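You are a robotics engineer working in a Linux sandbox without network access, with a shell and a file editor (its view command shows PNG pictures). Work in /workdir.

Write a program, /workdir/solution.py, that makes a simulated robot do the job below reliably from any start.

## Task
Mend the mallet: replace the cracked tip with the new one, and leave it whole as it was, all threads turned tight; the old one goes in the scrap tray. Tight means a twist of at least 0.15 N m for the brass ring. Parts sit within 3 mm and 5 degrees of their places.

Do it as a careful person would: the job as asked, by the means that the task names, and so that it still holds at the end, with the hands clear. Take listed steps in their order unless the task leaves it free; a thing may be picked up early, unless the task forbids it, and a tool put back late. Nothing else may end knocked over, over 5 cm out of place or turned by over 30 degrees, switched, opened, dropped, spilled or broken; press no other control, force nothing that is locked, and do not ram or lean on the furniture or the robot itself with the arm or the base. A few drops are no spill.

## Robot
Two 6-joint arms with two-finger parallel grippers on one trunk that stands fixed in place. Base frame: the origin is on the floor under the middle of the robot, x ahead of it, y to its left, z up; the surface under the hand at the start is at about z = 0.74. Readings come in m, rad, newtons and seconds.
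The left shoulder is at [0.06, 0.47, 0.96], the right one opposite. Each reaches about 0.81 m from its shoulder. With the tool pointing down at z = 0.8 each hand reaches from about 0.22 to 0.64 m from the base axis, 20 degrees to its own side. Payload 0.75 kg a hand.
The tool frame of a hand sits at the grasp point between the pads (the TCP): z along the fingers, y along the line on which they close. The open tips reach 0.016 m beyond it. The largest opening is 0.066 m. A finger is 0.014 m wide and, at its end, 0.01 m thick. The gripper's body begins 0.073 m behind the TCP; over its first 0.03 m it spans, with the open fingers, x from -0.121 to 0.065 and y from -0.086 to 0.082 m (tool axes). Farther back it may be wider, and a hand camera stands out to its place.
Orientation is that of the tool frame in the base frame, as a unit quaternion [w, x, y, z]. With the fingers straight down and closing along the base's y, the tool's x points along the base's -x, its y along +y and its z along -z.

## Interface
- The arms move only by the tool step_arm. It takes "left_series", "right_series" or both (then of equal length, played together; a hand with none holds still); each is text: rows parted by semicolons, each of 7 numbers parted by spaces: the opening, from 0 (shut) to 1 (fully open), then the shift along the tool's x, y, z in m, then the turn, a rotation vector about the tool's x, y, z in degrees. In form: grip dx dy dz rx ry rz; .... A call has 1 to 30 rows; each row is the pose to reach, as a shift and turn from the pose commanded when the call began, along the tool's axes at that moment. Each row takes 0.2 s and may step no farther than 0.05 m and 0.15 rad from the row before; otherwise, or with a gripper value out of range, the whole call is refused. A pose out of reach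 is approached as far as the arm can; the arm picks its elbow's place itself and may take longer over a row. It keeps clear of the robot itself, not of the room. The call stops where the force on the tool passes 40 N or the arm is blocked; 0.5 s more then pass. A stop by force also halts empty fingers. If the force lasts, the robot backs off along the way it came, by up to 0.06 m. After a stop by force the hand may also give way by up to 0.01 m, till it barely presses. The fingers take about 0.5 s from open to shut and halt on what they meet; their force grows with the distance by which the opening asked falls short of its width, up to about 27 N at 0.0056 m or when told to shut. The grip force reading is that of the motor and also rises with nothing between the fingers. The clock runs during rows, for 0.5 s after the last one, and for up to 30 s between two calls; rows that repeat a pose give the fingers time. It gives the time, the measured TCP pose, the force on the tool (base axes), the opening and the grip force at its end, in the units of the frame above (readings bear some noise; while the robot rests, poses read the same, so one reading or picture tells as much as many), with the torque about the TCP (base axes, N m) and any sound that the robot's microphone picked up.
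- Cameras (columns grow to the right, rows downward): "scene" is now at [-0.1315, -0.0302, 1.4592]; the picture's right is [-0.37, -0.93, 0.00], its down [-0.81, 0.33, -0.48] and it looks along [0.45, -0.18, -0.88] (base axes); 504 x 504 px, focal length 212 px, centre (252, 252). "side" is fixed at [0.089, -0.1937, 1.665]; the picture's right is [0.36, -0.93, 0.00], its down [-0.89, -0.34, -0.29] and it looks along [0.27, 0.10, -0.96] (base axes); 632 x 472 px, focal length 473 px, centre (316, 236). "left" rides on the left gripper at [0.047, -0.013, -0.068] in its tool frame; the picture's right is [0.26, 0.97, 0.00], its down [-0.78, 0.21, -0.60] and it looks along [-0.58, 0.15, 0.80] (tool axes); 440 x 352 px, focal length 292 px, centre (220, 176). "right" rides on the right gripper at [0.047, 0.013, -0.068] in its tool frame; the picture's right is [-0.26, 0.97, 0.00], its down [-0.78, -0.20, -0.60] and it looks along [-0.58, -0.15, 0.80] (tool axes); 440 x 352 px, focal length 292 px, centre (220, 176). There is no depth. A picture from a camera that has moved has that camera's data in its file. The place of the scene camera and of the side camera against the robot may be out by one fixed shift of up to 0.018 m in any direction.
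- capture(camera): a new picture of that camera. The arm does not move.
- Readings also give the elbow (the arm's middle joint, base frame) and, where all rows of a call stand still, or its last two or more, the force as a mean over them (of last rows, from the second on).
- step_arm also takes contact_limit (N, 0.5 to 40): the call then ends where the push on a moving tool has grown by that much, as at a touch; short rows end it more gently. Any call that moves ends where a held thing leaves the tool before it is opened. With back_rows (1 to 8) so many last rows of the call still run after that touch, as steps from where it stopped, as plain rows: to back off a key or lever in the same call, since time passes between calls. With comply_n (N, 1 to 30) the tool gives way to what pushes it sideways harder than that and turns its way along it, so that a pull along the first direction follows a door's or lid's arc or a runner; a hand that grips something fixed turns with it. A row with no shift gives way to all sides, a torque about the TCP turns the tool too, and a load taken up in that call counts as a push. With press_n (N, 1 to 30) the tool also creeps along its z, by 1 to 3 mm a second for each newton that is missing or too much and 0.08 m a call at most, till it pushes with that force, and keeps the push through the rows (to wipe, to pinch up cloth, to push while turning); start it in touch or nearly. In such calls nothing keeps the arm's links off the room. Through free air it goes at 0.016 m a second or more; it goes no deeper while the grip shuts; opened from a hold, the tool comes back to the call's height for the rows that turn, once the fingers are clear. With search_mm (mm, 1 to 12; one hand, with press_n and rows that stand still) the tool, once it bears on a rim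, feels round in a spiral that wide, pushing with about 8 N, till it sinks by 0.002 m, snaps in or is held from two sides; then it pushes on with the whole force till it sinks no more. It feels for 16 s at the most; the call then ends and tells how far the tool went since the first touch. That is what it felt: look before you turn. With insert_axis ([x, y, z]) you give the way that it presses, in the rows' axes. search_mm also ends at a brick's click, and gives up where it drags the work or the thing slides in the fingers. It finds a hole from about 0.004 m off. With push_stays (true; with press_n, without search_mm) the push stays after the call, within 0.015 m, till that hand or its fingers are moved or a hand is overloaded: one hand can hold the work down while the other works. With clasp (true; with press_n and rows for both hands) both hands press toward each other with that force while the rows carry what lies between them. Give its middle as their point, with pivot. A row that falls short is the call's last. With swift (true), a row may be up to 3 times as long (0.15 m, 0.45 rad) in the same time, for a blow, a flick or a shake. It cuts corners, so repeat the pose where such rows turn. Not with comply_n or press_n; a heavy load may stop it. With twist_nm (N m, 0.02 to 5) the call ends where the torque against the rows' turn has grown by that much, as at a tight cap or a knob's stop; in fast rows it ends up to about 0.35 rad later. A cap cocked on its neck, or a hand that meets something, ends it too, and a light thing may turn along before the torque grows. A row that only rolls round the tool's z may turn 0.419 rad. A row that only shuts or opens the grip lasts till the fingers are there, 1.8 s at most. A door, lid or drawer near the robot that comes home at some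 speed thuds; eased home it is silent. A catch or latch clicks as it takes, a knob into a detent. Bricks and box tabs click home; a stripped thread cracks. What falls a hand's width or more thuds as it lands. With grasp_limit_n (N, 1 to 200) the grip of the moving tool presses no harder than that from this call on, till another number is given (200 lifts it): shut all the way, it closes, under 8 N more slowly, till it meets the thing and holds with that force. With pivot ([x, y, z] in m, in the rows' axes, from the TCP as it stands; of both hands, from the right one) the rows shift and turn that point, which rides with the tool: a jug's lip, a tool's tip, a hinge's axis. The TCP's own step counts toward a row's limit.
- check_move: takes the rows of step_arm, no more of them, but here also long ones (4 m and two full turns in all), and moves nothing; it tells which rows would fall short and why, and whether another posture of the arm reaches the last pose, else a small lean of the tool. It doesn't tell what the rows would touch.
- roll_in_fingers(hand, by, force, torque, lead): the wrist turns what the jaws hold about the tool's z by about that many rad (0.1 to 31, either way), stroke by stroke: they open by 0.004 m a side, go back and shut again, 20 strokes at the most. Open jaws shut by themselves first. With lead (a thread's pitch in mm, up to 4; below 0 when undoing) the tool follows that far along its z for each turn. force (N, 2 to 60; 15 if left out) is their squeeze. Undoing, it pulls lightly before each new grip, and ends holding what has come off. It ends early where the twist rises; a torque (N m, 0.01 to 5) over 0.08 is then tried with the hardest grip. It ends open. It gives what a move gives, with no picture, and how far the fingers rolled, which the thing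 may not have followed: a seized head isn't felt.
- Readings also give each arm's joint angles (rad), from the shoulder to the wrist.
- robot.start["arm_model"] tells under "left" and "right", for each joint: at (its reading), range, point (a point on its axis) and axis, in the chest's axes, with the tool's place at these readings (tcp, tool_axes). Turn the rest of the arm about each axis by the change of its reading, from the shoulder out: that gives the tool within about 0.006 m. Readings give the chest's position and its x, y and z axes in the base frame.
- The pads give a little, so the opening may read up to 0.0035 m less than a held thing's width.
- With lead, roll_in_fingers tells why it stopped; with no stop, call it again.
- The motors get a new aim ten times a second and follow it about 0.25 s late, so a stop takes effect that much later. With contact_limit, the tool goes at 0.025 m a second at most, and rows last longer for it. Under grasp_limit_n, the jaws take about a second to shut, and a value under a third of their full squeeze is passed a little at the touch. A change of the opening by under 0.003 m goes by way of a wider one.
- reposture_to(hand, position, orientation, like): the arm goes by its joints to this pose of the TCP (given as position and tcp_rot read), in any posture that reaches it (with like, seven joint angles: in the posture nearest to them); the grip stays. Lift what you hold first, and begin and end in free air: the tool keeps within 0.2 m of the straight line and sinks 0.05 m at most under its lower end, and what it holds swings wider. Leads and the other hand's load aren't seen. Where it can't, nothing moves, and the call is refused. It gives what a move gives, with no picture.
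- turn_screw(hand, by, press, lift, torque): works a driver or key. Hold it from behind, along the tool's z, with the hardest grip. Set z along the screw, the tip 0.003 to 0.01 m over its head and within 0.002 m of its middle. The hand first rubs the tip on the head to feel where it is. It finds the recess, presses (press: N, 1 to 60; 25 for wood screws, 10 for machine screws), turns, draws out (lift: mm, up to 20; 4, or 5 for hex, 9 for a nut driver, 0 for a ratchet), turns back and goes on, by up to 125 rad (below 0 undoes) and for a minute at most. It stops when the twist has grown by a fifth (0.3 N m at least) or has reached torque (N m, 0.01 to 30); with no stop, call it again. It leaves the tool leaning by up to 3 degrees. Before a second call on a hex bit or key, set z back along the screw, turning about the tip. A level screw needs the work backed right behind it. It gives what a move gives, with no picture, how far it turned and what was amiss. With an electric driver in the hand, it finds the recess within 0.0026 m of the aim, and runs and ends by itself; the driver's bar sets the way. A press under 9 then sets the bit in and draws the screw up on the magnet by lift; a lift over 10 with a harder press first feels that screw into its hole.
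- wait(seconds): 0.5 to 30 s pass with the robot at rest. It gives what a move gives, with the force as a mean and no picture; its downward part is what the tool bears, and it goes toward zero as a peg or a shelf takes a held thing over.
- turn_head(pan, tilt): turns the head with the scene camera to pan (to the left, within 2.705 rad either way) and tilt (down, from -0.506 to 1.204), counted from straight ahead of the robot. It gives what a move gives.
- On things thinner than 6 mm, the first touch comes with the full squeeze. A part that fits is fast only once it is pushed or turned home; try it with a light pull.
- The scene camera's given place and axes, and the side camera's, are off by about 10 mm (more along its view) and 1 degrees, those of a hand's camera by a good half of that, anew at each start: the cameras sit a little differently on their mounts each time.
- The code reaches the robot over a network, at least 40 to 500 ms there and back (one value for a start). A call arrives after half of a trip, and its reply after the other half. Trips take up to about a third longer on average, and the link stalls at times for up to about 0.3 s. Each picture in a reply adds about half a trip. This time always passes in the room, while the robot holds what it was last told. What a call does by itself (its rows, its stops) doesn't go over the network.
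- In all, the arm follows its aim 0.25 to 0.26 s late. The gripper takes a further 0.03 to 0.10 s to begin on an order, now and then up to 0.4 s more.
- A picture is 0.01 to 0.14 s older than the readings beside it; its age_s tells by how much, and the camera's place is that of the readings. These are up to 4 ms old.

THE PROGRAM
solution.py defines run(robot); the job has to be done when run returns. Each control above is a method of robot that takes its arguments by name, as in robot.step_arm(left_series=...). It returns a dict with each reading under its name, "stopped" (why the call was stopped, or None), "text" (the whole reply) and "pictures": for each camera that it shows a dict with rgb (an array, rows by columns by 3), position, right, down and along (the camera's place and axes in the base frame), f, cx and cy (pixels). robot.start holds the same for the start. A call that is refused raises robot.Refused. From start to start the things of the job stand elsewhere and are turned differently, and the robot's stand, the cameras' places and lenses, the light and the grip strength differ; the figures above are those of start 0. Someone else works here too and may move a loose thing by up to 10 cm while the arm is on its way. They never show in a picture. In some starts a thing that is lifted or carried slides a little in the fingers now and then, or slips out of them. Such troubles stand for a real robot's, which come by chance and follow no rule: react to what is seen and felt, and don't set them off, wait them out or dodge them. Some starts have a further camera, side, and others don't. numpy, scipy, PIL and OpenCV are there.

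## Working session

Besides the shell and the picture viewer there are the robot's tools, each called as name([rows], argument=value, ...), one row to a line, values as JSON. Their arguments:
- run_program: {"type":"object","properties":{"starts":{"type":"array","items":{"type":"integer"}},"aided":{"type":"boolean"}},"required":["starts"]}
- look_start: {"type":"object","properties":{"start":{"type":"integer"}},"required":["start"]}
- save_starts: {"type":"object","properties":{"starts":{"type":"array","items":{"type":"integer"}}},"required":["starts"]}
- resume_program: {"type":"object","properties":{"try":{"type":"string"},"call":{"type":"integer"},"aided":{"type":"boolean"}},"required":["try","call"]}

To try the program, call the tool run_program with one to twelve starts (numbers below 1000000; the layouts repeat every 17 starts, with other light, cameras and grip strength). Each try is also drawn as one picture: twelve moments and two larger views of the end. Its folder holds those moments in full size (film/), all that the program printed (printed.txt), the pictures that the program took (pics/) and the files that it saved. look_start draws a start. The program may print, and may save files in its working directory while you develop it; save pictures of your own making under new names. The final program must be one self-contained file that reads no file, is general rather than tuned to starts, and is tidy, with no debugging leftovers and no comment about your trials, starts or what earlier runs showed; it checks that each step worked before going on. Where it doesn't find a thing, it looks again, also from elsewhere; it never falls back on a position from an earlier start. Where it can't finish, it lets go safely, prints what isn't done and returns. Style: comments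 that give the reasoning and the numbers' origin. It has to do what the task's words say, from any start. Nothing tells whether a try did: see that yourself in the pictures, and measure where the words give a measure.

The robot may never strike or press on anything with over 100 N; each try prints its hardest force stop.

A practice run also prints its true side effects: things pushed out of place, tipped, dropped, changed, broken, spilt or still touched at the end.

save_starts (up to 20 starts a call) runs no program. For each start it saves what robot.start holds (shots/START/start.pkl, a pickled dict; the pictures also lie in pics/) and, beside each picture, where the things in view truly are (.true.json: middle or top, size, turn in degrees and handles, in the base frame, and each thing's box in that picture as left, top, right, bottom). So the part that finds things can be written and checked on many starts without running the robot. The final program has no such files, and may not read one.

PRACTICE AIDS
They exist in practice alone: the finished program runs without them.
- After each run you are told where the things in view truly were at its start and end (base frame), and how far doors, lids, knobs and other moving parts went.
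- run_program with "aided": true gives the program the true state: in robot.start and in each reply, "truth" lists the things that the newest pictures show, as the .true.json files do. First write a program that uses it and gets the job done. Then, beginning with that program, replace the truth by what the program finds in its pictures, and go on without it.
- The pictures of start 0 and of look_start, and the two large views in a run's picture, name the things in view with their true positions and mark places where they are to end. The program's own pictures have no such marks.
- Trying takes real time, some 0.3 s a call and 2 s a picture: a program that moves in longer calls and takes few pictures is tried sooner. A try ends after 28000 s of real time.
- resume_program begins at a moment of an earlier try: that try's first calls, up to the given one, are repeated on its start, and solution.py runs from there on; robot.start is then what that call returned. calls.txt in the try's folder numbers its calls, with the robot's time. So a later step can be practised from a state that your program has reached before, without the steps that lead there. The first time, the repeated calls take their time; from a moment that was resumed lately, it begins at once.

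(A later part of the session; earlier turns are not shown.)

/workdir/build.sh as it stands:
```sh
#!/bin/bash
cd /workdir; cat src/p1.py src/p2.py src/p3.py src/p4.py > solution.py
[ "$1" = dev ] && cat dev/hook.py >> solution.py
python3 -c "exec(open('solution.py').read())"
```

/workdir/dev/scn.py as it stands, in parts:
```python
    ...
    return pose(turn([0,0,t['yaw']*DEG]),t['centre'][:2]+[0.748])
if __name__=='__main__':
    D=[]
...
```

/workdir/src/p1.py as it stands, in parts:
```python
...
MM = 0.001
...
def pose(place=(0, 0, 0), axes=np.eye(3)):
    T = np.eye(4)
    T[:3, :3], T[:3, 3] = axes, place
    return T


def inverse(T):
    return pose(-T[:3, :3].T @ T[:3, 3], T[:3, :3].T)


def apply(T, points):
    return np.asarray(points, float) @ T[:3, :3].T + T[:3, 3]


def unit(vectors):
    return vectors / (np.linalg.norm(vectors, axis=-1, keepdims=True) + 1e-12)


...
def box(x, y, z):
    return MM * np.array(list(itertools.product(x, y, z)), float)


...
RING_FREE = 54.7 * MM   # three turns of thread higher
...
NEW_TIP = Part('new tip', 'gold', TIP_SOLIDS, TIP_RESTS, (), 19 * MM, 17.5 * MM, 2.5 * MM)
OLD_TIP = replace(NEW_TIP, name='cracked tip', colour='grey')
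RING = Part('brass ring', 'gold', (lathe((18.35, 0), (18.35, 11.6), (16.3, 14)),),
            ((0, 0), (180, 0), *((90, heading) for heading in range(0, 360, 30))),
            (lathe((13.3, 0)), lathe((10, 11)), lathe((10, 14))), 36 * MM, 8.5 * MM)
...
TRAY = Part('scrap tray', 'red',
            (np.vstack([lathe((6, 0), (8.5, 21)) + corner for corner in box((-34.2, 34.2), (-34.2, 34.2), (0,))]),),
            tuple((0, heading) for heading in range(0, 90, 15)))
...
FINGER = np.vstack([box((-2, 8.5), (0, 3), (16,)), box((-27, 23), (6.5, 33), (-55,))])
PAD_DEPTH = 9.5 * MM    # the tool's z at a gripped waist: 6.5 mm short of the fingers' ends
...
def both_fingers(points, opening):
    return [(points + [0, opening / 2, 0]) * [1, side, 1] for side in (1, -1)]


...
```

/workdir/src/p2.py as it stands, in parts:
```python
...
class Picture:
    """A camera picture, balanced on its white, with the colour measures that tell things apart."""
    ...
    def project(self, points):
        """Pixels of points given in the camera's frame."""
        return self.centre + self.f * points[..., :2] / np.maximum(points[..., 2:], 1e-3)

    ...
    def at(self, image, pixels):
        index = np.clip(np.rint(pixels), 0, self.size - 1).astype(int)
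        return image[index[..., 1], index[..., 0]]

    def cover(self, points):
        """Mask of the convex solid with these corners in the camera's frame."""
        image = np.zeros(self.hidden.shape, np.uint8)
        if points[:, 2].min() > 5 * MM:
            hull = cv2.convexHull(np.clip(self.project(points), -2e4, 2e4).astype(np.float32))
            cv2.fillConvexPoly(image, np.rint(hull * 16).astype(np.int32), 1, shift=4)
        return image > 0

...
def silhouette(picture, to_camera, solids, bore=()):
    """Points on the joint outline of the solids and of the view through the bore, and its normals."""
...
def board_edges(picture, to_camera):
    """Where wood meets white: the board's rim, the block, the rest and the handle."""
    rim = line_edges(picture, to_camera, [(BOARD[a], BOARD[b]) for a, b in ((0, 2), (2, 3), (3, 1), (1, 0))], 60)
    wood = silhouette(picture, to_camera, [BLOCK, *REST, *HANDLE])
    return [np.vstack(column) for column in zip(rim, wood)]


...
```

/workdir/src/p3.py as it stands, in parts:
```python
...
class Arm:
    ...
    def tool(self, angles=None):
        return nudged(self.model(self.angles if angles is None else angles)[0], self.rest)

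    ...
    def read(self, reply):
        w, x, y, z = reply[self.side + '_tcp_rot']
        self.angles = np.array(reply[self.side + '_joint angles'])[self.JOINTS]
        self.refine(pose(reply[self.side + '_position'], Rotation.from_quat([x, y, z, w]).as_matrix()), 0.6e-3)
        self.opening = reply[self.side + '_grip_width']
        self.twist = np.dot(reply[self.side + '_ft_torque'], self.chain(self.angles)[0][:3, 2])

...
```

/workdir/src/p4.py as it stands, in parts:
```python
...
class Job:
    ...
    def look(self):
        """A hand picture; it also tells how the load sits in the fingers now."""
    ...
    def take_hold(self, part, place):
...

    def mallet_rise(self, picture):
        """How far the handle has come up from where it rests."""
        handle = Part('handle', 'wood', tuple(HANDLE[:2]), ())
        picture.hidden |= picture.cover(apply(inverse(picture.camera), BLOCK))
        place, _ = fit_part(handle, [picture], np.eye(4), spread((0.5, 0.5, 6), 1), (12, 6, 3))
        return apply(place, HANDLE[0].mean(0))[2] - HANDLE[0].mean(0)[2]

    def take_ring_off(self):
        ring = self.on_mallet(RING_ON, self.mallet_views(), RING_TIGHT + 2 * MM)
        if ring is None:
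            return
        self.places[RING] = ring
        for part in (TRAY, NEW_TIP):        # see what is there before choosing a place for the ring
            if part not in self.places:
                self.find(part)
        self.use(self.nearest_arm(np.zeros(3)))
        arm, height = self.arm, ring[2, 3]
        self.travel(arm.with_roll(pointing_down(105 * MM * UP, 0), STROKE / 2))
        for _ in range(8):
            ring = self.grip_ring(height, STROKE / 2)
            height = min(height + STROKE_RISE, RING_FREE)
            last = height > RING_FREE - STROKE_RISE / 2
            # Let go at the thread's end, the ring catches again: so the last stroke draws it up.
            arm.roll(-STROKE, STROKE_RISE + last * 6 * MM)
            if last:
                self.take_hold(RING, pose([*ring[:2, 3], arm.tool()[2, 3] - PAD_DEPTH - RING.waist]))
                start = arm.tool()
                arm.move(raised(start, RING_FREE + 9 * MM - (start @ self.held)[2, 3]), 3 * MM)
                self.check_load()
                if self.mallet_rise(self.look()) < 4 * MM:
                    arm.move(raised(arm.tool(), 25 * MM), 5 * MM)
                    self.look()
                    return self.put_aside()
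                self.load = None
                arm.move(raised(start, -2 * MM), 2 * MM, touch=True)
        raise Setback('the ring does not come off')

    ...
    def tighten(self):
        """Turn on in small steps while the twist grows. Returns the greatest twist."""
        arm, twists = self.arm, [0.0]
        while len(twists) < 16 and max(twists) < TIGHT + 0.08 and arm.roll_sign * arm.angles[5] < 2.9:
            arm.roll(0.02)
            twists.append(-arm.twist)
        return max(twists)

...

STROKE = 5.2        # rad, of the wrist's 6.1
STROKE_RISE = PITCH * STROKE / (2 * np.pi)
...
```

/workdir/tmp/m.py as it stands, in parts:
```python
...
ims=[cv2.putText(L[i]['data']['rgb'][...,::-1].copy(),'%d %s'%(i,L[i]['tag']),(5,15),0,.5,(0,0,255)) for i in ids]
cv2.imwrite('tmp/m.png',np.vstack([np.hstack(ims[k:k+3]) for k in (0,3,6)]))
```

run_program(starts=[0], aided=true)

```text
start 0: the program ran to its end; ended at 241 s after 129 calls; force stops 8, the hardest at 43 N; side effects: mallet body is still touched; mallet ring is still touched; picture: runs/017_start0/film.png
truly, at the start (base frame, m): tip middle [0.297, -0.254, 0.76], turned 160.0 degrees; brass ring middle [0.36, -0.08, 0.805], turned -90.0 degrees; cracked tip middle [0.36, -0.08, 0.813], turned -90.0 degrees; scrap tray top [0.34, 0.03, 0.752], turned -90.0 degrees; scrap tray middle [0.34, 0.03, 0.759], turned -90.0 degrees; mallet middle [0.36, -0.167, 0.777], turned -90.0 degrees; mallet work board middle [0.38, -0.12, 0.765], turned -90.0 degrees; folded yellow t-shirt middle [0.37, -0.605, 0.771], turned -89.0 degrees; mallet leaflet middle [0.723, -0.072, 0.873], turned -83.0 degrees; folded yellow t-shirt middle [0.38, -0.601, 0.75], turned -91.0 degrees
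truly, at the end (base frame, m): tip middle [0.298, -0.253, 0.76], turned 160.0 degrees; brass ring middle [0.315, -0.398, 1.067], turned -105.0 degrees; cracked tip middle [0.316, -0.398, 1.071], turned 71.0 degrees; scrap tray top [0.346, 0.039, 0.752], turned -92.0 degrees; mallet middle [0.34, -0.316, 1.035], turned 71.0 degrees; black two-by-four brick middle [0.37, 0.479, 0.746], turned -88.0 degrees; black two-by-four brick middle [0.324, 0.514, 0.746], turned 88.0 degrees; black two-by-four brick middle [0.274, 0.512, 0.746], turned -90.0 degrees; black two-by-four brick middle [0.376, 0.545, 0.746], turned 86.0 degrees; folded yellow t-shirt middle [0.37, -0.605, 0.771], turned -89.0 degrees; black two-by-six brick middle [0.324, 0.591, 0.746], turned -91.0 degrees; black two-by-six brick middle [0.274, 0.588, 0.746], turned 92.0 degrees; folded yellow t-shirt middle [0.38, -0.601, 0.75], turned -91.0 degrees; yellow two-by-two brick middle [0.373, 0.603, 0.746], turned 95.0 degrees; mallet work board middle [0.381, -0.119, 0.765], turned -90.0 degrees
 -0.0 -0.0] 
       held <-0.8 -0.4 18.2 t177> NOFIT
 218   look#23 <2.4 90.8 53.8 t177> 0.64 [ 0.4  0.7 -0.2] [0.0 0.0 0.0] 
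        held <-0.8 -0.4 18.2 t177> NOFIT
     FORCE [-3.2, -3.8, 21.9] <-6.8 97.2 53.2 t174>
     STOP stopped in row 5 (right hand): the force on the tool passed its limit at 40 N (the readings are from after the stop); the commanded pose is now the measured one
 221   settle <1.8 89.6 23.4 t177> [-8.8  7.4 29.9] 4s bias [0.0 0.0 0.0]
 221  put_down (0 90 0) [0.0000] -> EXC Setback('the right arm was stopped: stopped in row 5 (right hand): the force on the tool passed its limit at 40 N (the readings are from after the stop); the commanded pose is now the measured one') 
 221 recover -> EXC Setback('the right arm was stopped: stopped in row 5 (right hand): the force on the tool passed its limit at 40 N (the readings are from after the stop); the commanded pose is now the measured one') 
Setback: the right arm was stopped: stopped in row 5 (right hand): the force on the tool passed its limit at 40 N (the readings are from after the stop); the commanded pose is now the measured one.
 227  look#24 <1.6 0.3 170.6 t179> 0.72 [0.7 0.5 0.0] [-0.0 -0.0 -0.0] 
       held <-0.8 -0.4 18.2 t177> NOFIT
 231   look#25 <1.2 90.8 53.7 t177> 0.67 [ 0.5  0.8 -0.4] [0.0 0.0 0.0] 
        held <-0.8 -0.4 18.2 t177> NOFIT
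     FORCE [-9.5, -9.1, 22.3] <-5.0 95.0 53.4 t175>
     STOP stopped in row 4 (right hand): the force on the tool passed its limit at 40 N (the readings are from after the stop); the commanded pose is now the measured one
 235   settle <1.8 89.6 23.4 t177> [-10.1   8.2  30.1] 4s bias [0.0 0.0 0.0]
 235  put_down (0 90 0) [0.0000] -> EXC Setback('the right arm was stopped: stopped in row 4 (right hand): the force on the tool passed its limit at 40 N (the readings are from after the stop); the commanded pose is now the measured one') 
 235 recover -> EXC Setback('the right arm was stopped: stopped in row 4 (right hand): the force on the tool passed its limit at 40 N (the readings are from after the stop); the commanded pose is now the measured one') 
Setback: the right arm was stopped: stopped in row 4 (right hand): the force on the tool passed its limit at 40 N (the readings are from after the stop); the commanded pose is now the measured one.
Not done: take ring off, scrap old tip, seat new tip, screw ring on.
cpu 16 s, robot 241 s ('left', array([0.0, 0.0, 0.0, 0.0, 0.0, 0.0])) ('right', array([ 0.2,  0.3, -0.6, -1.6, -0.8,  1.0]))
```

```bash
cd /workdir; cut -c1-190 runs/017_start0/printed.txt | sed -n 18,52p; sed -n 1,12p src/p4.py | cat -A | cut -c1-80; grep -c '' src/p4.py
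```

```text
  41  use right -> None 
  48   look#6 <-0.2 -0.3 75.6 t180> 0.93 [ 0.2 -0.3 -0.7] [-0.1 -0.1  0.1] 
  48   on_mallet brass ring [pic] 0.0504 -> <0.4 0.1 50.0 t0> 
  51   settle <0.4 0.1 68.0 t180> [-0.2  0.6  0.6] 3s bias [-1.7  1.4 -0.2]
  52  grip_ring 0.0504 2.6000 -> <0.4 0.1 50.0 t0>    ## brass [ 0  0 57] t0 | crack [ 0  0 65] t0 | tip [174 -63  12] t0 | scrap [-110  -20   11] t0 | malle [87  0 29] t0 | board [0.38, -0.
  61  roll -5.20 -> -2.59 twist 0.11 z 70.1 w 35.4
  73   look#7 <0.4 -0.3 72.1 t179> 0.82 [-0.7  0.2 -0.5] [ 0.0  0.1 -0.0] 
  73   on_mallet brass ring [pic] 0.0516 -> <-0.2 0.6 51.2 t0> 
  78   settle <-0.2 0.6 69.2 t180> [-0.0 -0.1  0.8] 5s bias [-1.7  2.1  0.2]
  80  grip_ring 0.0516 2.6000 -> <-0.2 0.6 51.2 t0>    ## brass [ 0  0 58] t0 | crack [ 0  0 65] t0 | tip [174 -63  12] t0 | scrap [-110  -20   11] t0 | malle [87  0 29] t0 | board [0.38, -0
  89  roll -5.20 -> -2.59 twist 0.10 z 71.1 w 35.9
 100   look#8 <0.7 -0.3 74.0 t179> 0.91 [-0.8  0.3 -0.2] [-0.0  0.0 -0.0] 
 100   on_mallet brass ring [pic] 0.0528 -> <-0.2 0.2 52.4 t0> 
 110   settle <-0.2 0.2 70.4 t180> [-0.2  0.6  0.3] 10s bias [-2.4  2.0 -0.2]
 112  grip_ring 0.0528 2.6000 -> <-0.2 0.2 52.4 t0>    ## brass [-1  1 59] t0 | crack [-1  1 65] t0 | tip [174 -63  12] t0 | scrap [-110  -20   11] t0 | malle [86  1 29] t0 | board [0.38, -0
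 121  roll -5.20 -> -2.59 twist 0.09 z 72.6 w 36.0
 124  look#9 <0.6 1.9 79.2 t179> 0.81 [-0.6  2.9 -0.3] [0.1 0.1 0.0] 
       held <-0.9 -0.3 18.1 t178> 
 124  mallet_rise pic -> 0.0017 
 126  look#10 <0.1 2.1 103.0 t179> 0.41 [-0.5  1.1 -0.1] [ 0.0  0.1 -0.0] UNTIED
       held <-0.8 -0.4 18.2 t177> 
 133   look#11 <-0.4 99.2 64.9 t178> 0.31 [-0.1  1.2 -0.2] [ 0.1  0.1 -0.0] UNTIED
        held <-0.8 -0.4 18.2 t177> NOFIT
     FORCE [-6.2, -7.3, 27.9] <-6.1 102.1 53.4 t177>
     STOP stopped in row 3 (right hand): the force on the tool passed its limit at 40 N (the readings are from after the stop); the commanded pose is now the measured one
 137   settle <0.4 91.8 23.4 t177> [-7.4 10.4 30.4] 5s bias [0.0 0.0 0.0]
 137  put_down (0 90 0) [0.0000] -> EXC Setback('the right arm was stopped: stopped in row 3 (right hand): the force on the tool passed its limit at 40 N (the readings are from after the sto
 137 take_ring_off -> EXC Setback('the right arm was stopped: stopped in row 3 (right hand): the force on the tool passed its limit at 40 N (the readings are from after the stop); the comman
Setback: the right arm was stopped: stopped in row 3 (right hand): the force on the tool passed its limit at 40 N (the readings are from after the stop); the commanded pose is now the measur
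 145  look#12 <0.1 -3.0 171.2 t180> 0.75 [-1.7 -2.0  0.4] [-0.1  0.1 -0.0] 
       held <-0.8 -0.4 18.2 t177> NOFIT
 151   look#13 <1.7 90.6 54.5 t176> 0.83 [ 0.3  0.3 -0.2] [0.1 0.0 0.0] 
        held <-0.8 -0.4 18.2 t177> NOFIT
     STOP stopped in row 5 (right hand): the force on the tool passed its limit at 43 N (the readings are from after the stop); the commanded pose is now the measured one
 155   settle <1.8 89.6 23.4 t177> [-10.8   7.8  30.4] 4s bias [0.0 0.0 0.0]
$
# ------------------------------------------------------------------------------
$
HEADINGS = np.arange(24) * 15 * DEG$
LEANS = np.array([0, 8, 16, -16, 24, -24, 32, -32, 40, 45, 50]) * DEG$
OVER_ALL = 88 * MM      # the mallet's top is at 77 mm$
$
$
def gap_between(a, b):$
    return np.linalg.norm(a[:2] - b[:2])$
$
$
617
```

```bash
cd /workdir; cat > dev/lg.py <<'E'
import pickle,sys,json,time,glob
exec(open('src/p1.py').read()+open('src/p2.py').read()+open('src/p3.py').read()+open('src/p4.py').read())
np.set_printoptions(precision=2, suppress=True, linewidth=200, floatmode='fixed')
PARTS={p.name:p for p in (NEW_TIP,OLD_TIP,RING,TRAY)}
def load(run):
    L=pickle.load(open(glob.glob('runs/%s*/log.pkl'%run)[0],'rb'))
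    for l in L: l['data']['rgb']=cv2.imdecode(l['data']['rgb'],1)
    return L
def pic_of(l):
    pic=Picture(l['data']); pic.camera=l['tool']@l['mount']; pic.data=l['data']
    for F in both_fingers(FINGER,l['width']): pic.hidden|=pic.cover(apply(inverse(l['mount']),F))
    return pic
def overlay(l,label='',extra=(),sc=1,board=True):
    pic=pic_of(l); im=cv2.resize(l['data']['rgb'][...,::-1].copy(),None,fx=sc,fy=sc,interpolation=cv2.INTER_CUBIC); T=inverse(pic.camera)
    items=[(T,board_edges(pic,T)[0],(255,0,0))] if board else []
    for part,P in extra: items.append((T@P,silhouette(pic,T@P,part.solids,part.bore)[0],(255,0,255)))
    for T,pts,c in items:
        s=apply(T,pts)
        for p in pic.project(s[s[:,2]>.01]):
            if abs(p).max()<2000: cv2.circle(im,tuple(int(v) for v in (p+.5)*sc),0 if sc<2 else 1,c,-1)
    return cv2.putText(im,label,(4,14),0,.5,(0,0,255))
def sheet(ims,cols,out='tmp/m.png'):
    ims=list(ims); ims+=[np.zeros_like(ims[0])]*(-len(ims)%cols)
    cv2.imwrite(out,np.vstack([np.hstack(ims[k:k+cols]) for k in range(0,len(ims),cols)]))
if __name__=='__main__' and len(sys.argv)>2 and sys.argv[0].endswith('lg.py'):
    L=load(sys.argv[1]); ids=[int(a) for a in sys.argv[2:]]
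    sheet([overlay(L[i],'#%d'%i,[(PARTS[L[i]['load']],L[i]['tool']@L[i]['held'])] if L[i]['load'] else []) for i in ids],min(len(ids),3 if len(ids)!=4 else 2))
E
python3 dev/lg.py 017 8 9 10; python3 -c "
exec(open('dev/lg.py').read())
L=load('017')
for i in (8,9,10): print({k:(v['centre'],v['tilt']) for k,v in L[i]['truth'].items() if k in ('mallet','brass ring')})"
```

```text
{'brass ring': ([0.36, -0.079, 0.807], 0), 'mallet': ([0.36, -0.166, 0.777], 0)}
{'brass ring': ([0.358, -0.081, 0.816], 2), 'mallet': ([0.36, -0.167, 0.783], 2)}
{'brass ring': ([0.358, -0.08, 0.84], 3), 'mallet': ([0.361, -0.166, 0.806], 3)}
```

View /workdir/tmp/m.png

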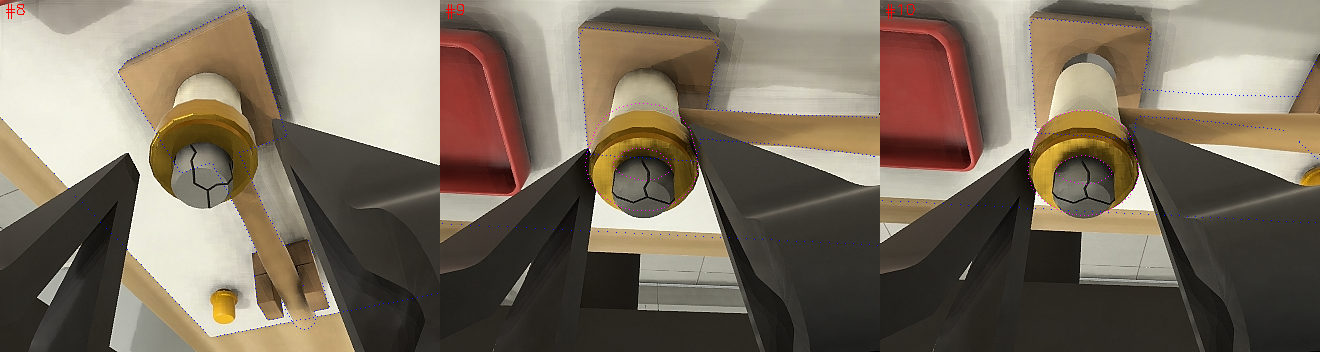

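```bash
cd /workdir; python3 - <<'E'
s=open('src/p4.py').read()
a=s.index("    def mallet_rise("); b=s.index("    def take_ring_off(")
s=s[:a]+'''    def ring_is_free(self):
        """Whether the lifted ring has left the cracked tip behind, which else hides its top's far side."""
        picture, mount = self.arm.picture(), self.arm.mount
        top = apply(self.held, RING.middle * 2)
        far_side = top + 12.5 * MM * unit((top - mount[:3, 3]) * [1, 1, 0]) + box((-1, 0, 1), (-3, 0, 3), (0,))
        return picture.at(picture.loose_mask['gold'], picture.project(apply(inverse(mount), far_side))).mean() > 0.5

'''+s[b:]
s=s.replace('''            height = min(height + STROKE_RISE, RING_FREE)
            last = height > RING_FREE - STROKE_RISE / 2
''','''            held = inverse(arm.tool()) @ ring
            height = min(ring[2, 3] + STROKE_RISE, RING_FREE)
            last = height == RING_FREE
''')
s=s.replace('''                self.take_hold(RING, pose([*ring[:2, 3], arm.tool()[2, 3] - PAD_DEPTH - RING.waist]))
                start = arm.tool()
''','''                start = arm.tool()
                self.take_hold(RING, start @ held)
''')
s=s.replace("if self.mallet_rise(self.look()) < 4 * MM:","if self.ring_is_free():")
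s=s.replace("RING_FREE + 9 * MM - (start","RING_FREE + 10 * MM - (start")
s=s.replace("STROKE = 5.2 ","STROKE = 5.6 ").replace("arm.angles[5] < 2.9:","arm.angles[5] < 2.97:")
open('src/p4.py','w').write(s)
s=open('dev/hook.py').read().replace('mallet_rise','ring_is_free'); open('dev/hook.py','w').write(s)
E
./build.sh dev; python3 - <<'E'
import os; os.chdir('/workdir')
exec(open('dev/lg.py').read())
L=load('017'); K=pickle.load(open('runs/013_start0/log.pkl','rb'))
for l,z in ((L[9],18.1),(L[10],18.1),(K[2],15),(K[3],15)):
    p=pic_of(l); m=l['mount']; top=np.array([0,0,z-14])*MM
    for dx in (-1,0,1):
        far=top+[dx*MM,0,0]+12.5*MM*unit((top-m[:3,3])*[1,1,0])+box((-1,0,1),(-3,0,3),(0,))
        print(p.at(p.loose_mask['gold'],p.project(apply(inverse(m),far))).mean().round(2),end=' ')
    print()
E
```

```text
0.0 0.0 0.0 
0.0 0.0 0.0 
0.89 0.67 0.44 
1.0 1.0 1.0 
```

run_program(starts=[0], aided=true)

```text
start 0: the program ran to its end; ended at 549 s after 288 calls; force stops 0; side effects: none; picture: runs/018_start0/film.png
truly, at the start (base frame, m): tip middle [0.297, -0.254, 0.76], turned 160.0 degrees; brass ring middle [0.36, -0.08, 0.805], turned -90.0 degrees; cracked tip middle [0.36, -0.08, 0.813], turned -90.0 degrees; scrap tray top [0.34, 0.03, 0.752], turned -90.0 degrees; scrap tray middle [0.34, 0.03, 0.759], turned -90.0 degrees; mallet middle [0.36, -0.167, 0.777], turned -90.0 degrees; mallet work board middle [0.38, -0.12, 0.765], turned -90.0 degrees; folded yellow t-shirt middle [0.37, -0.605, 0.771], turned -89.0 degrees; mallet leaflet middle [0.723, -0.072, 0.873], turned -83.0 degrees; folded yellow t-shirt middle [0.38, -0.601, 0.75], turned -91.0 degrees
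truly, at the end (base frame, m): tip middle [0.361, -0.079, 0.813], turned -163.0 degrees; brass ring middle [0.361, -0.079, 0.805], turned -58.0 degrees; cracked tip middle [0.349, 0.032, 0.764], turned -134.0 degrees; scrap tray top [0.341, 0.031, 0.752], turned -90.0 degrees; black two-by-four brick middle [0.37, 0.479, 0.746], turned -88.0 degrees; black two-by-four brick middle [0.324, 0.514, 0.746], turned 88.0 degrees; black two-by-four brick middle [0.274, 0.512, 0.746], turned -90.0 degrees; black two-by-four brick middle [0.376, 0.545, 0.746], turned 86.0 degrees; folded yellow t-shirt middle [0.37, -0.605, 0.771], turned -89.0 degrees; black two-by-six brick middle [0.324, 0.591, 0.746], turned -91.0 degrees; black two-by-six brick middle [0.274, 0.588, 0.746], turned 92.0 degrees; folded yellow t-shirt middle [0.38, -0.601, 0.75], turned -91.0 degrees; yellow two-by-two brick middle [0.373, 0.603, 0.746], turned 95.0 degrees; mallet middle [0.361, -0.165, 0.777], turned -90.0 degrees; mallet work board middle [0.381, -0.119, 0.765], turned -90.0 degrees
 -0.07 z 71.0 w 35.1
 437   look#43 <1.4 -0.1 74.2 t179> 1.00 [-0.4  1.0 -0.5] [0.1 0.0 0.0] 
 437   on_mallet brass ring [pic] 0.0534 -> <-0.2 0.1 53.4 t0> 
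 445   settle <-0.2 0.1 71.4 t180> [-0.5  0.1 -0.6] 8s bias [-2.0  2.6 -0.1]
 446  grip_ring 0.0534 -2.8000 -> <-0.2 0.1 53.4 t0>    ## brass [-1  0 60] t0 | crack [-111  -12   16] t0 | tip [-1  1 65] t0 | scrap [-110  -20   11] t0 | malle [86  0 29] t0 | board [0.38, -0.12] -90.0
 461  roll 5.60 -> 2.79 twist -0.17 z 68.3 w 35.9
 474   look#44 <1.1 -0.6 71.5 t179> 1.00 [-0.6  0.8 -0.3] [ 0.0  0.1 -0.0] 
 474   on_mallet brass ring [pic] 0.0520 -> <-0.2 0.2 51.9 t0> 
 484   settle <-0.2 0.2 69.9 t180> [-0.7  0.7  0.3] 10s bias [-2.0  1.6  0.2]
 486  grip_ring 0.0520 -2.8000 -> <-0.2 0.2 51.9 t0>    ## brass [-1  1 59] t0 | crack [-112  -11   16] t0 | tip [-1  1 65] t0 | scrap [-111  -20   11] t0 | malle [86  0 29] t0 | board [0.38, -0.12] -90.0
 499  roll 5.60 -> 2.79 twist -0.12 z 67.1 w 35.9
 513   look#45 <1.3 -0.9 70.8 t179> 1.00 [-0.2  1.2 -0.3] [ 0.0  0.0 -0.0] 
 513   on_mallet brass ring [pic] 0.0507 -> <-0.3 0.3 50.5 t0> 
 519   settle <-0.3 0.3 68.5 t180> [ 0.3  0.7 -0.6] 5s bias [-1.5  1.9  1.7]
 520  grip_ring 0.0507 -2.8000 -> <-0.3 0.3 50.5 t0>    ## brass [ 1  1 58] t0 | crack [-111  -11   16] t0 | tip [ 1  1 65] t0 | scrap [-110  -19   11] t0 | malle [88  0 29] t0 | board [0.38, -0.119] -90.0
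     STOP stopped in row 18 (right hand): the torque grew by the amount asked; the commanded pose is now the measured one
 527  roll 5.60 -> -0.47 twist 0.41 z 67.1 w 35.1
 528   roll 0.02 -> -0.47 twist -0.11 z 67.1 w 35.1
 529   roll 0.02 -> -0.46 twist -0.29 z 67.1 w 35.1
 529   roll 0.02 -> -0.45 twist -0.50 z 67.1 w 35.1
 529  tighten -> 0.4973    ## brass [ 0  0 57] t0 | crack [-111  -12   16] t0 | tip [ 0  0 65] t0 | scrap [-110  -20   11] t0 | malle [86 -1 29] t0 | board [0.381, -0.119] -90.0
 533  use right -> None 
 538  look#46 <-0.8 0.3 106.5 t180> 0.98 [-0.7  0.6 -0.1] [0.1 0.2 0.1] 
 543  look#47 <0.1 0.8 106.5 t180> 1.00 [0.3 1.3 0.0] [ 0.2 -0.0 -0.0] 
 543  on_mallet brass ring [pic,pic] 0.0500 -> <-0.4 0.2 50.1 t0> 
The ring is tight, at a twist of 0.50 N m.
 543 screw_ring_on -> None    ## brass [ 0  0 57] t0 | crack [-111  -12   16] t0 | tip [ 0  0 65] t0 | scrap [-110  -20   11] t0 | malle [86  0 29] t0 | board [0.381, -0.119] -90.0
The mallet is mended.
cpu 26 s, robot 549 s ('left', array([0.0, 0.0, 0.0, 0.0, 0.0, 0.0])) ('right', array([ 0.5,  0.2, -0.4, -1.7, -1.0,  1.2]))
```

```bash
cd /workdir; cut -c1-150 runs/018_start0/printed.txt | sed -n 38,128p | sed 's/## .*//'
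```

```text
 151  roll -5.60 -> -2.79 twist 0.06 z 74.6 w 35.2
 153  ring_is_free -> True 
 156  look#10 <-0.8 0.6 107.3 t180> 0.99 [-0.8  0.4  0.1] [-0.0  0.1  0.0] 
       held <-1.5 -0.0 17.6 t180> 
 160   look#11 <-0.9 93.8 46.5 t180> 0.94 [-0.8  2.0  0.3] [ 0.2  0.2 -0.0] 
        held <-1.6 -0.1 17.7 t180> 
 162   settle <0.0 91.7 22.9 t180> [ 0.3  0.4 -0.8] 2s bias [-1.6  2.3  0.2]
 164   lower <0.0 91.7 17.9 t180> -> 0.0013 
 168   let_go -> None    
 168  put_down (0 90 0) [0.0000] -> None 
 168 take_ring_off -> None    
 168  use right -> None 
 175  look#12 <0.2 -0.0 104.7 t180> 1.00 [-0.9  0.8 -0.1] [0.0 0.1 0.1] 
 180  look#13 <-0.0 1.2 105.2 t180> 0.99 [ 0.6  1.5 -0.0] [ 0.1 -0.0 -0.1] 
 180  on_mallet cracked tip [pic,pic] 0.0530 -> <0.9 -0.4 53.0 t0> 
 180   plan cracked tip <0.9 -0.4 53.0 t0> (-110 -14 4) [0.0000,1.7453,-1.7453,3.1416] [left,right] -> [right,<-1.0 1.4 80.1 t180>] 
 180   use right -> None 
 188   look#14 <-3.4 2.0 121.7 t179> 1.00 [-0.6 -0.1  0.0] [-0.1  0.1 -0.0] 
 191   settle <-1.3 1.5 80.1 t180> [-0.6  0.2 -0.1] 1s bias [-1.6  1.6  0.2]
 191   look#15 <-1.1 1.7 79.6 t180> 1.00 [ 0.8 -0.0 -0.4] [ 0.0 -0.0 -0.0] 
 195  pick cracked tip (-110 -14 4) [0.0000,1.7453,-1.7453,3.1416] -> True    
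 202   look#16 <-112.0 -18.5 170.3 t180> 0.99 [-0.3  0.6 -0.0] [ 0.1 -0.0  0.0] 
        held <1.9 -0.1 26.4 t180> 
        sight scrap tray 0.98<-110.8 -20.0 -0.1 t0>
 202  find scrap tray -> <-110.8 -20.0 -0.1 t0> 
 208   look#17 <-108.5 -9.7 60.2 t180> 0.65 [-0.1  0.1 -0.0] [-0.0  0.1  0.0] 
        held <1.8 -0.2 26.4 t179> 
 212   settle <-111.0 -11.9 35.4 t179> [1.3 0.8 0.6] 4s bias [-3.4  2.7  1.5]
 214   lower <-111.0 -11.9 30.4 t179> -> 0.0002 
 218   let_go -> None    
 218  put_down (-111 -14 4) [0.0000,1.7453,-1.7453,3.1416] -> None 
 227   look#18 <-113.2 -20.7 153.1 t180> 0.93 [-0.5  0.2  0.2] [ 0.0 -0.1  0.0] 
        sight scrap tray 0.90<-110.7 -19.9 0.2 t0>
 227  find scrap tray -> <-110.7 -19.9 0.2 t0> 
 230   look#19 <-108.7 -12.5 119.1 t180> 0.91 [-0.7  0.4 -0.4] [0.1 0.1 0.1] 
        sight cracked tip 0.77<-112.8 -10.9 4.1 t0> 0.45<-26.6 -219.4 5.4 t100> 0.33<67.3 -3.2 0.1 t0>
 230  find cracked tip -> <-112.8 -10.9 4.1 t0> 
 230 scrap_old_tip -> None    
 230  use right -> None 
 236  look#20 <-0.4 -1.8 106.6 t180> 0.99 [0.3 0.7 0.0] [ 0.0  0.1 -0.1] 
 241  look#21 <-2.5 -0.3 110.2 t179> 1.00 [-0.4 -0.6  0.0] [-0.1  0.1  0.0] 
 241  on_mallet new tip [pic,pic] 0.0530 -> None 
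 247   look#22 <173.3 -62.8 118.0 t179> 0.78 [0.7 0.8 0.8] [ 0.1 -0.0 -0.2] 
        sight new tip 0.96<173.8 -63.3 0.0 t0>
 247  find new tip -> <173.8 -63.3 0.0 t0> 
 247   plan new tip <173.8 -63.3 0.0 t0> (0 0 53) [0.0000] [left,right] -> [right,<173.7 -60.8 27.0 t180>] 
 247   use right -> None 
 251   look#23 <174.9 -61.3 66.4 t180> 0.73 [ 0.1  0.3 -0.1] [-0.0  0.0 -0.0] 
 251  pick new tip (0 0 53) [0.0000] -> EXC Setback('the new tip is not where it was')    
 251 seat_new_tip -> EXC Setback('the new tip is not where it was')    
Setback: the new tip is not where it was.
 259  look#24 <1.5 -0.8 147.6 t179> 1.00 [-0.8  0.4 -0.2] [-0.1  0.1  0.2] 
 259 recover -> None 
 259  use right -> None 
 263  look#25 <0.4 0.5 103.1 t180> 1.00 [ 0.6  0.4 -0.3] [0.1 0.0 0.0] 
 268  look#26 <-0.4 0.5 104.0 t180> 0.99 [-0.7 -0.5 -0.0] [-0.1  0.1  0.1] 
 268  on_mallet new tip [pic,pic] 0.0530 -> None 
 274   look#27 <172.5 -63.2 117.7 t179> 0.81 [0.5 0.3 0.4] [ 0.1 -0.0 -0.0] 
        sight new tip 0.93<90.5 -63.9 -0.1 t0>
 277   look#28 <92.6 -64.3 114.2 t180> 0.95 [ 0.7  0.5 -0.5] [0.0 0.0 0.1] 
        sight new tip 0.93<91.8 -63.7 -0.0 t0>
 277  find new tip -> <91.8 -63.7 -0.0 t0> 
 277   plan new tip <91.8 -63.7 -0.0 t0> (0 0 53) [0.0000] [left,right] -> [right,<91.8 -61.3 27.0 t180>] 
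 277   use right -> None 
 281   look#29 <94.3 -60.7 67.1 t180> 0.93 [ 0.5 -0.3 -0.1] [ 0.0 -0.0  0.1] 
 286   settle <92.5 -61.3 26.9 t180> [-0.1 -0.3  0.1] 2s bias [-2.1  2.7 -1.6]
 286   look#30 <92.4 -61.3 26.5 t180> 0.91 [ 0.0  0.2 -0.4] [-0.1 -0.0  0.1] 
 290  pick new tip (0 0 53) [0.0000] -> True    
 294  look#31 <-1.7 2.3 121.6 t178> 1.00 [-1.7  0.3  0.2] [0.0 0.2 0.0] 
       held <1.7 -0.1 27.1 t179> 
 294  on_mallet recess [pic] 0.0580 -> <0.5 -0.3 58.0 t0> 
 304  settle <-1.2 1.3 88.1 t179> [-0.0 -0.6  0.0] 7s bias [-2.2  2.0 -0.6]
 305  lower <-1.2 1.3 80.1 t179> -> 0.0002 
 310  let_go -> None    
 310  use right -> None 
 314  look#32 <2.0 0.2 104.7 t180> 0.99 [0.5 0.5 0.1] [ 0.1 -0.0 -0.1] 
 319  look#33 <0.3 0.6 106.5 t180> 1.00 [-0.4 -0.7  0.0] [-0.2  0.1  0.1] 
 319  on_mallet new tip [pic,pic] 0.0530 -> <0.8 -0.1 53.2 t0> 
 319 seat_new_tip -> None    
 319  use right -> None 
 322  look#34 <-0.2 1.4 105.6 t180> 0.99 [ 0.3  0.9 -0.3] [-0.0 -0.0  0.0] 
 327  look#35 <0.9 1.8 105.9 t180> 0.99 [ 0.4  1.6 -0.1] [ 0.2  0.0 -0.0] 
 327  on_mallet brass ring [pic,pic] 0.0527 -> None 
 327  use right -> None 
 330  look#36 <0.7 -0.7 103.3 t180> 1.00 [ 0.1 -0.1 -0.1] [-0.0 -0.0  0.0] 
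 335  look#37 <0.9 -0.6 103.6 t180> 1.00 [-0.6 -0.6 -0.1] [-0.1  0.1  0.1] 
 335  on_mallet new tip [pic,pic] 0.0530 -> <0.7 0.0 53.0 t0> 
 340   look#38 <-3.0 90.1 113.5 t180> 1.00 [ 0.9  0.6 -0.8] [-0.1 -0.1  0.0] 
        sight brass ring 0.84<-3.5 90.1 -0.1 t0> 0.65<-0.7 -56.3 18.2 t90>
 340  find brass ring -> <-3.5 90.1 -0.1 t0> 
 340   plan brass ring <-3.5 90.1 -0.1 t0> (0 0 55) [0.0000] [left,right] -> [right,<-3.5 90.1 17.9 t180>] 
```

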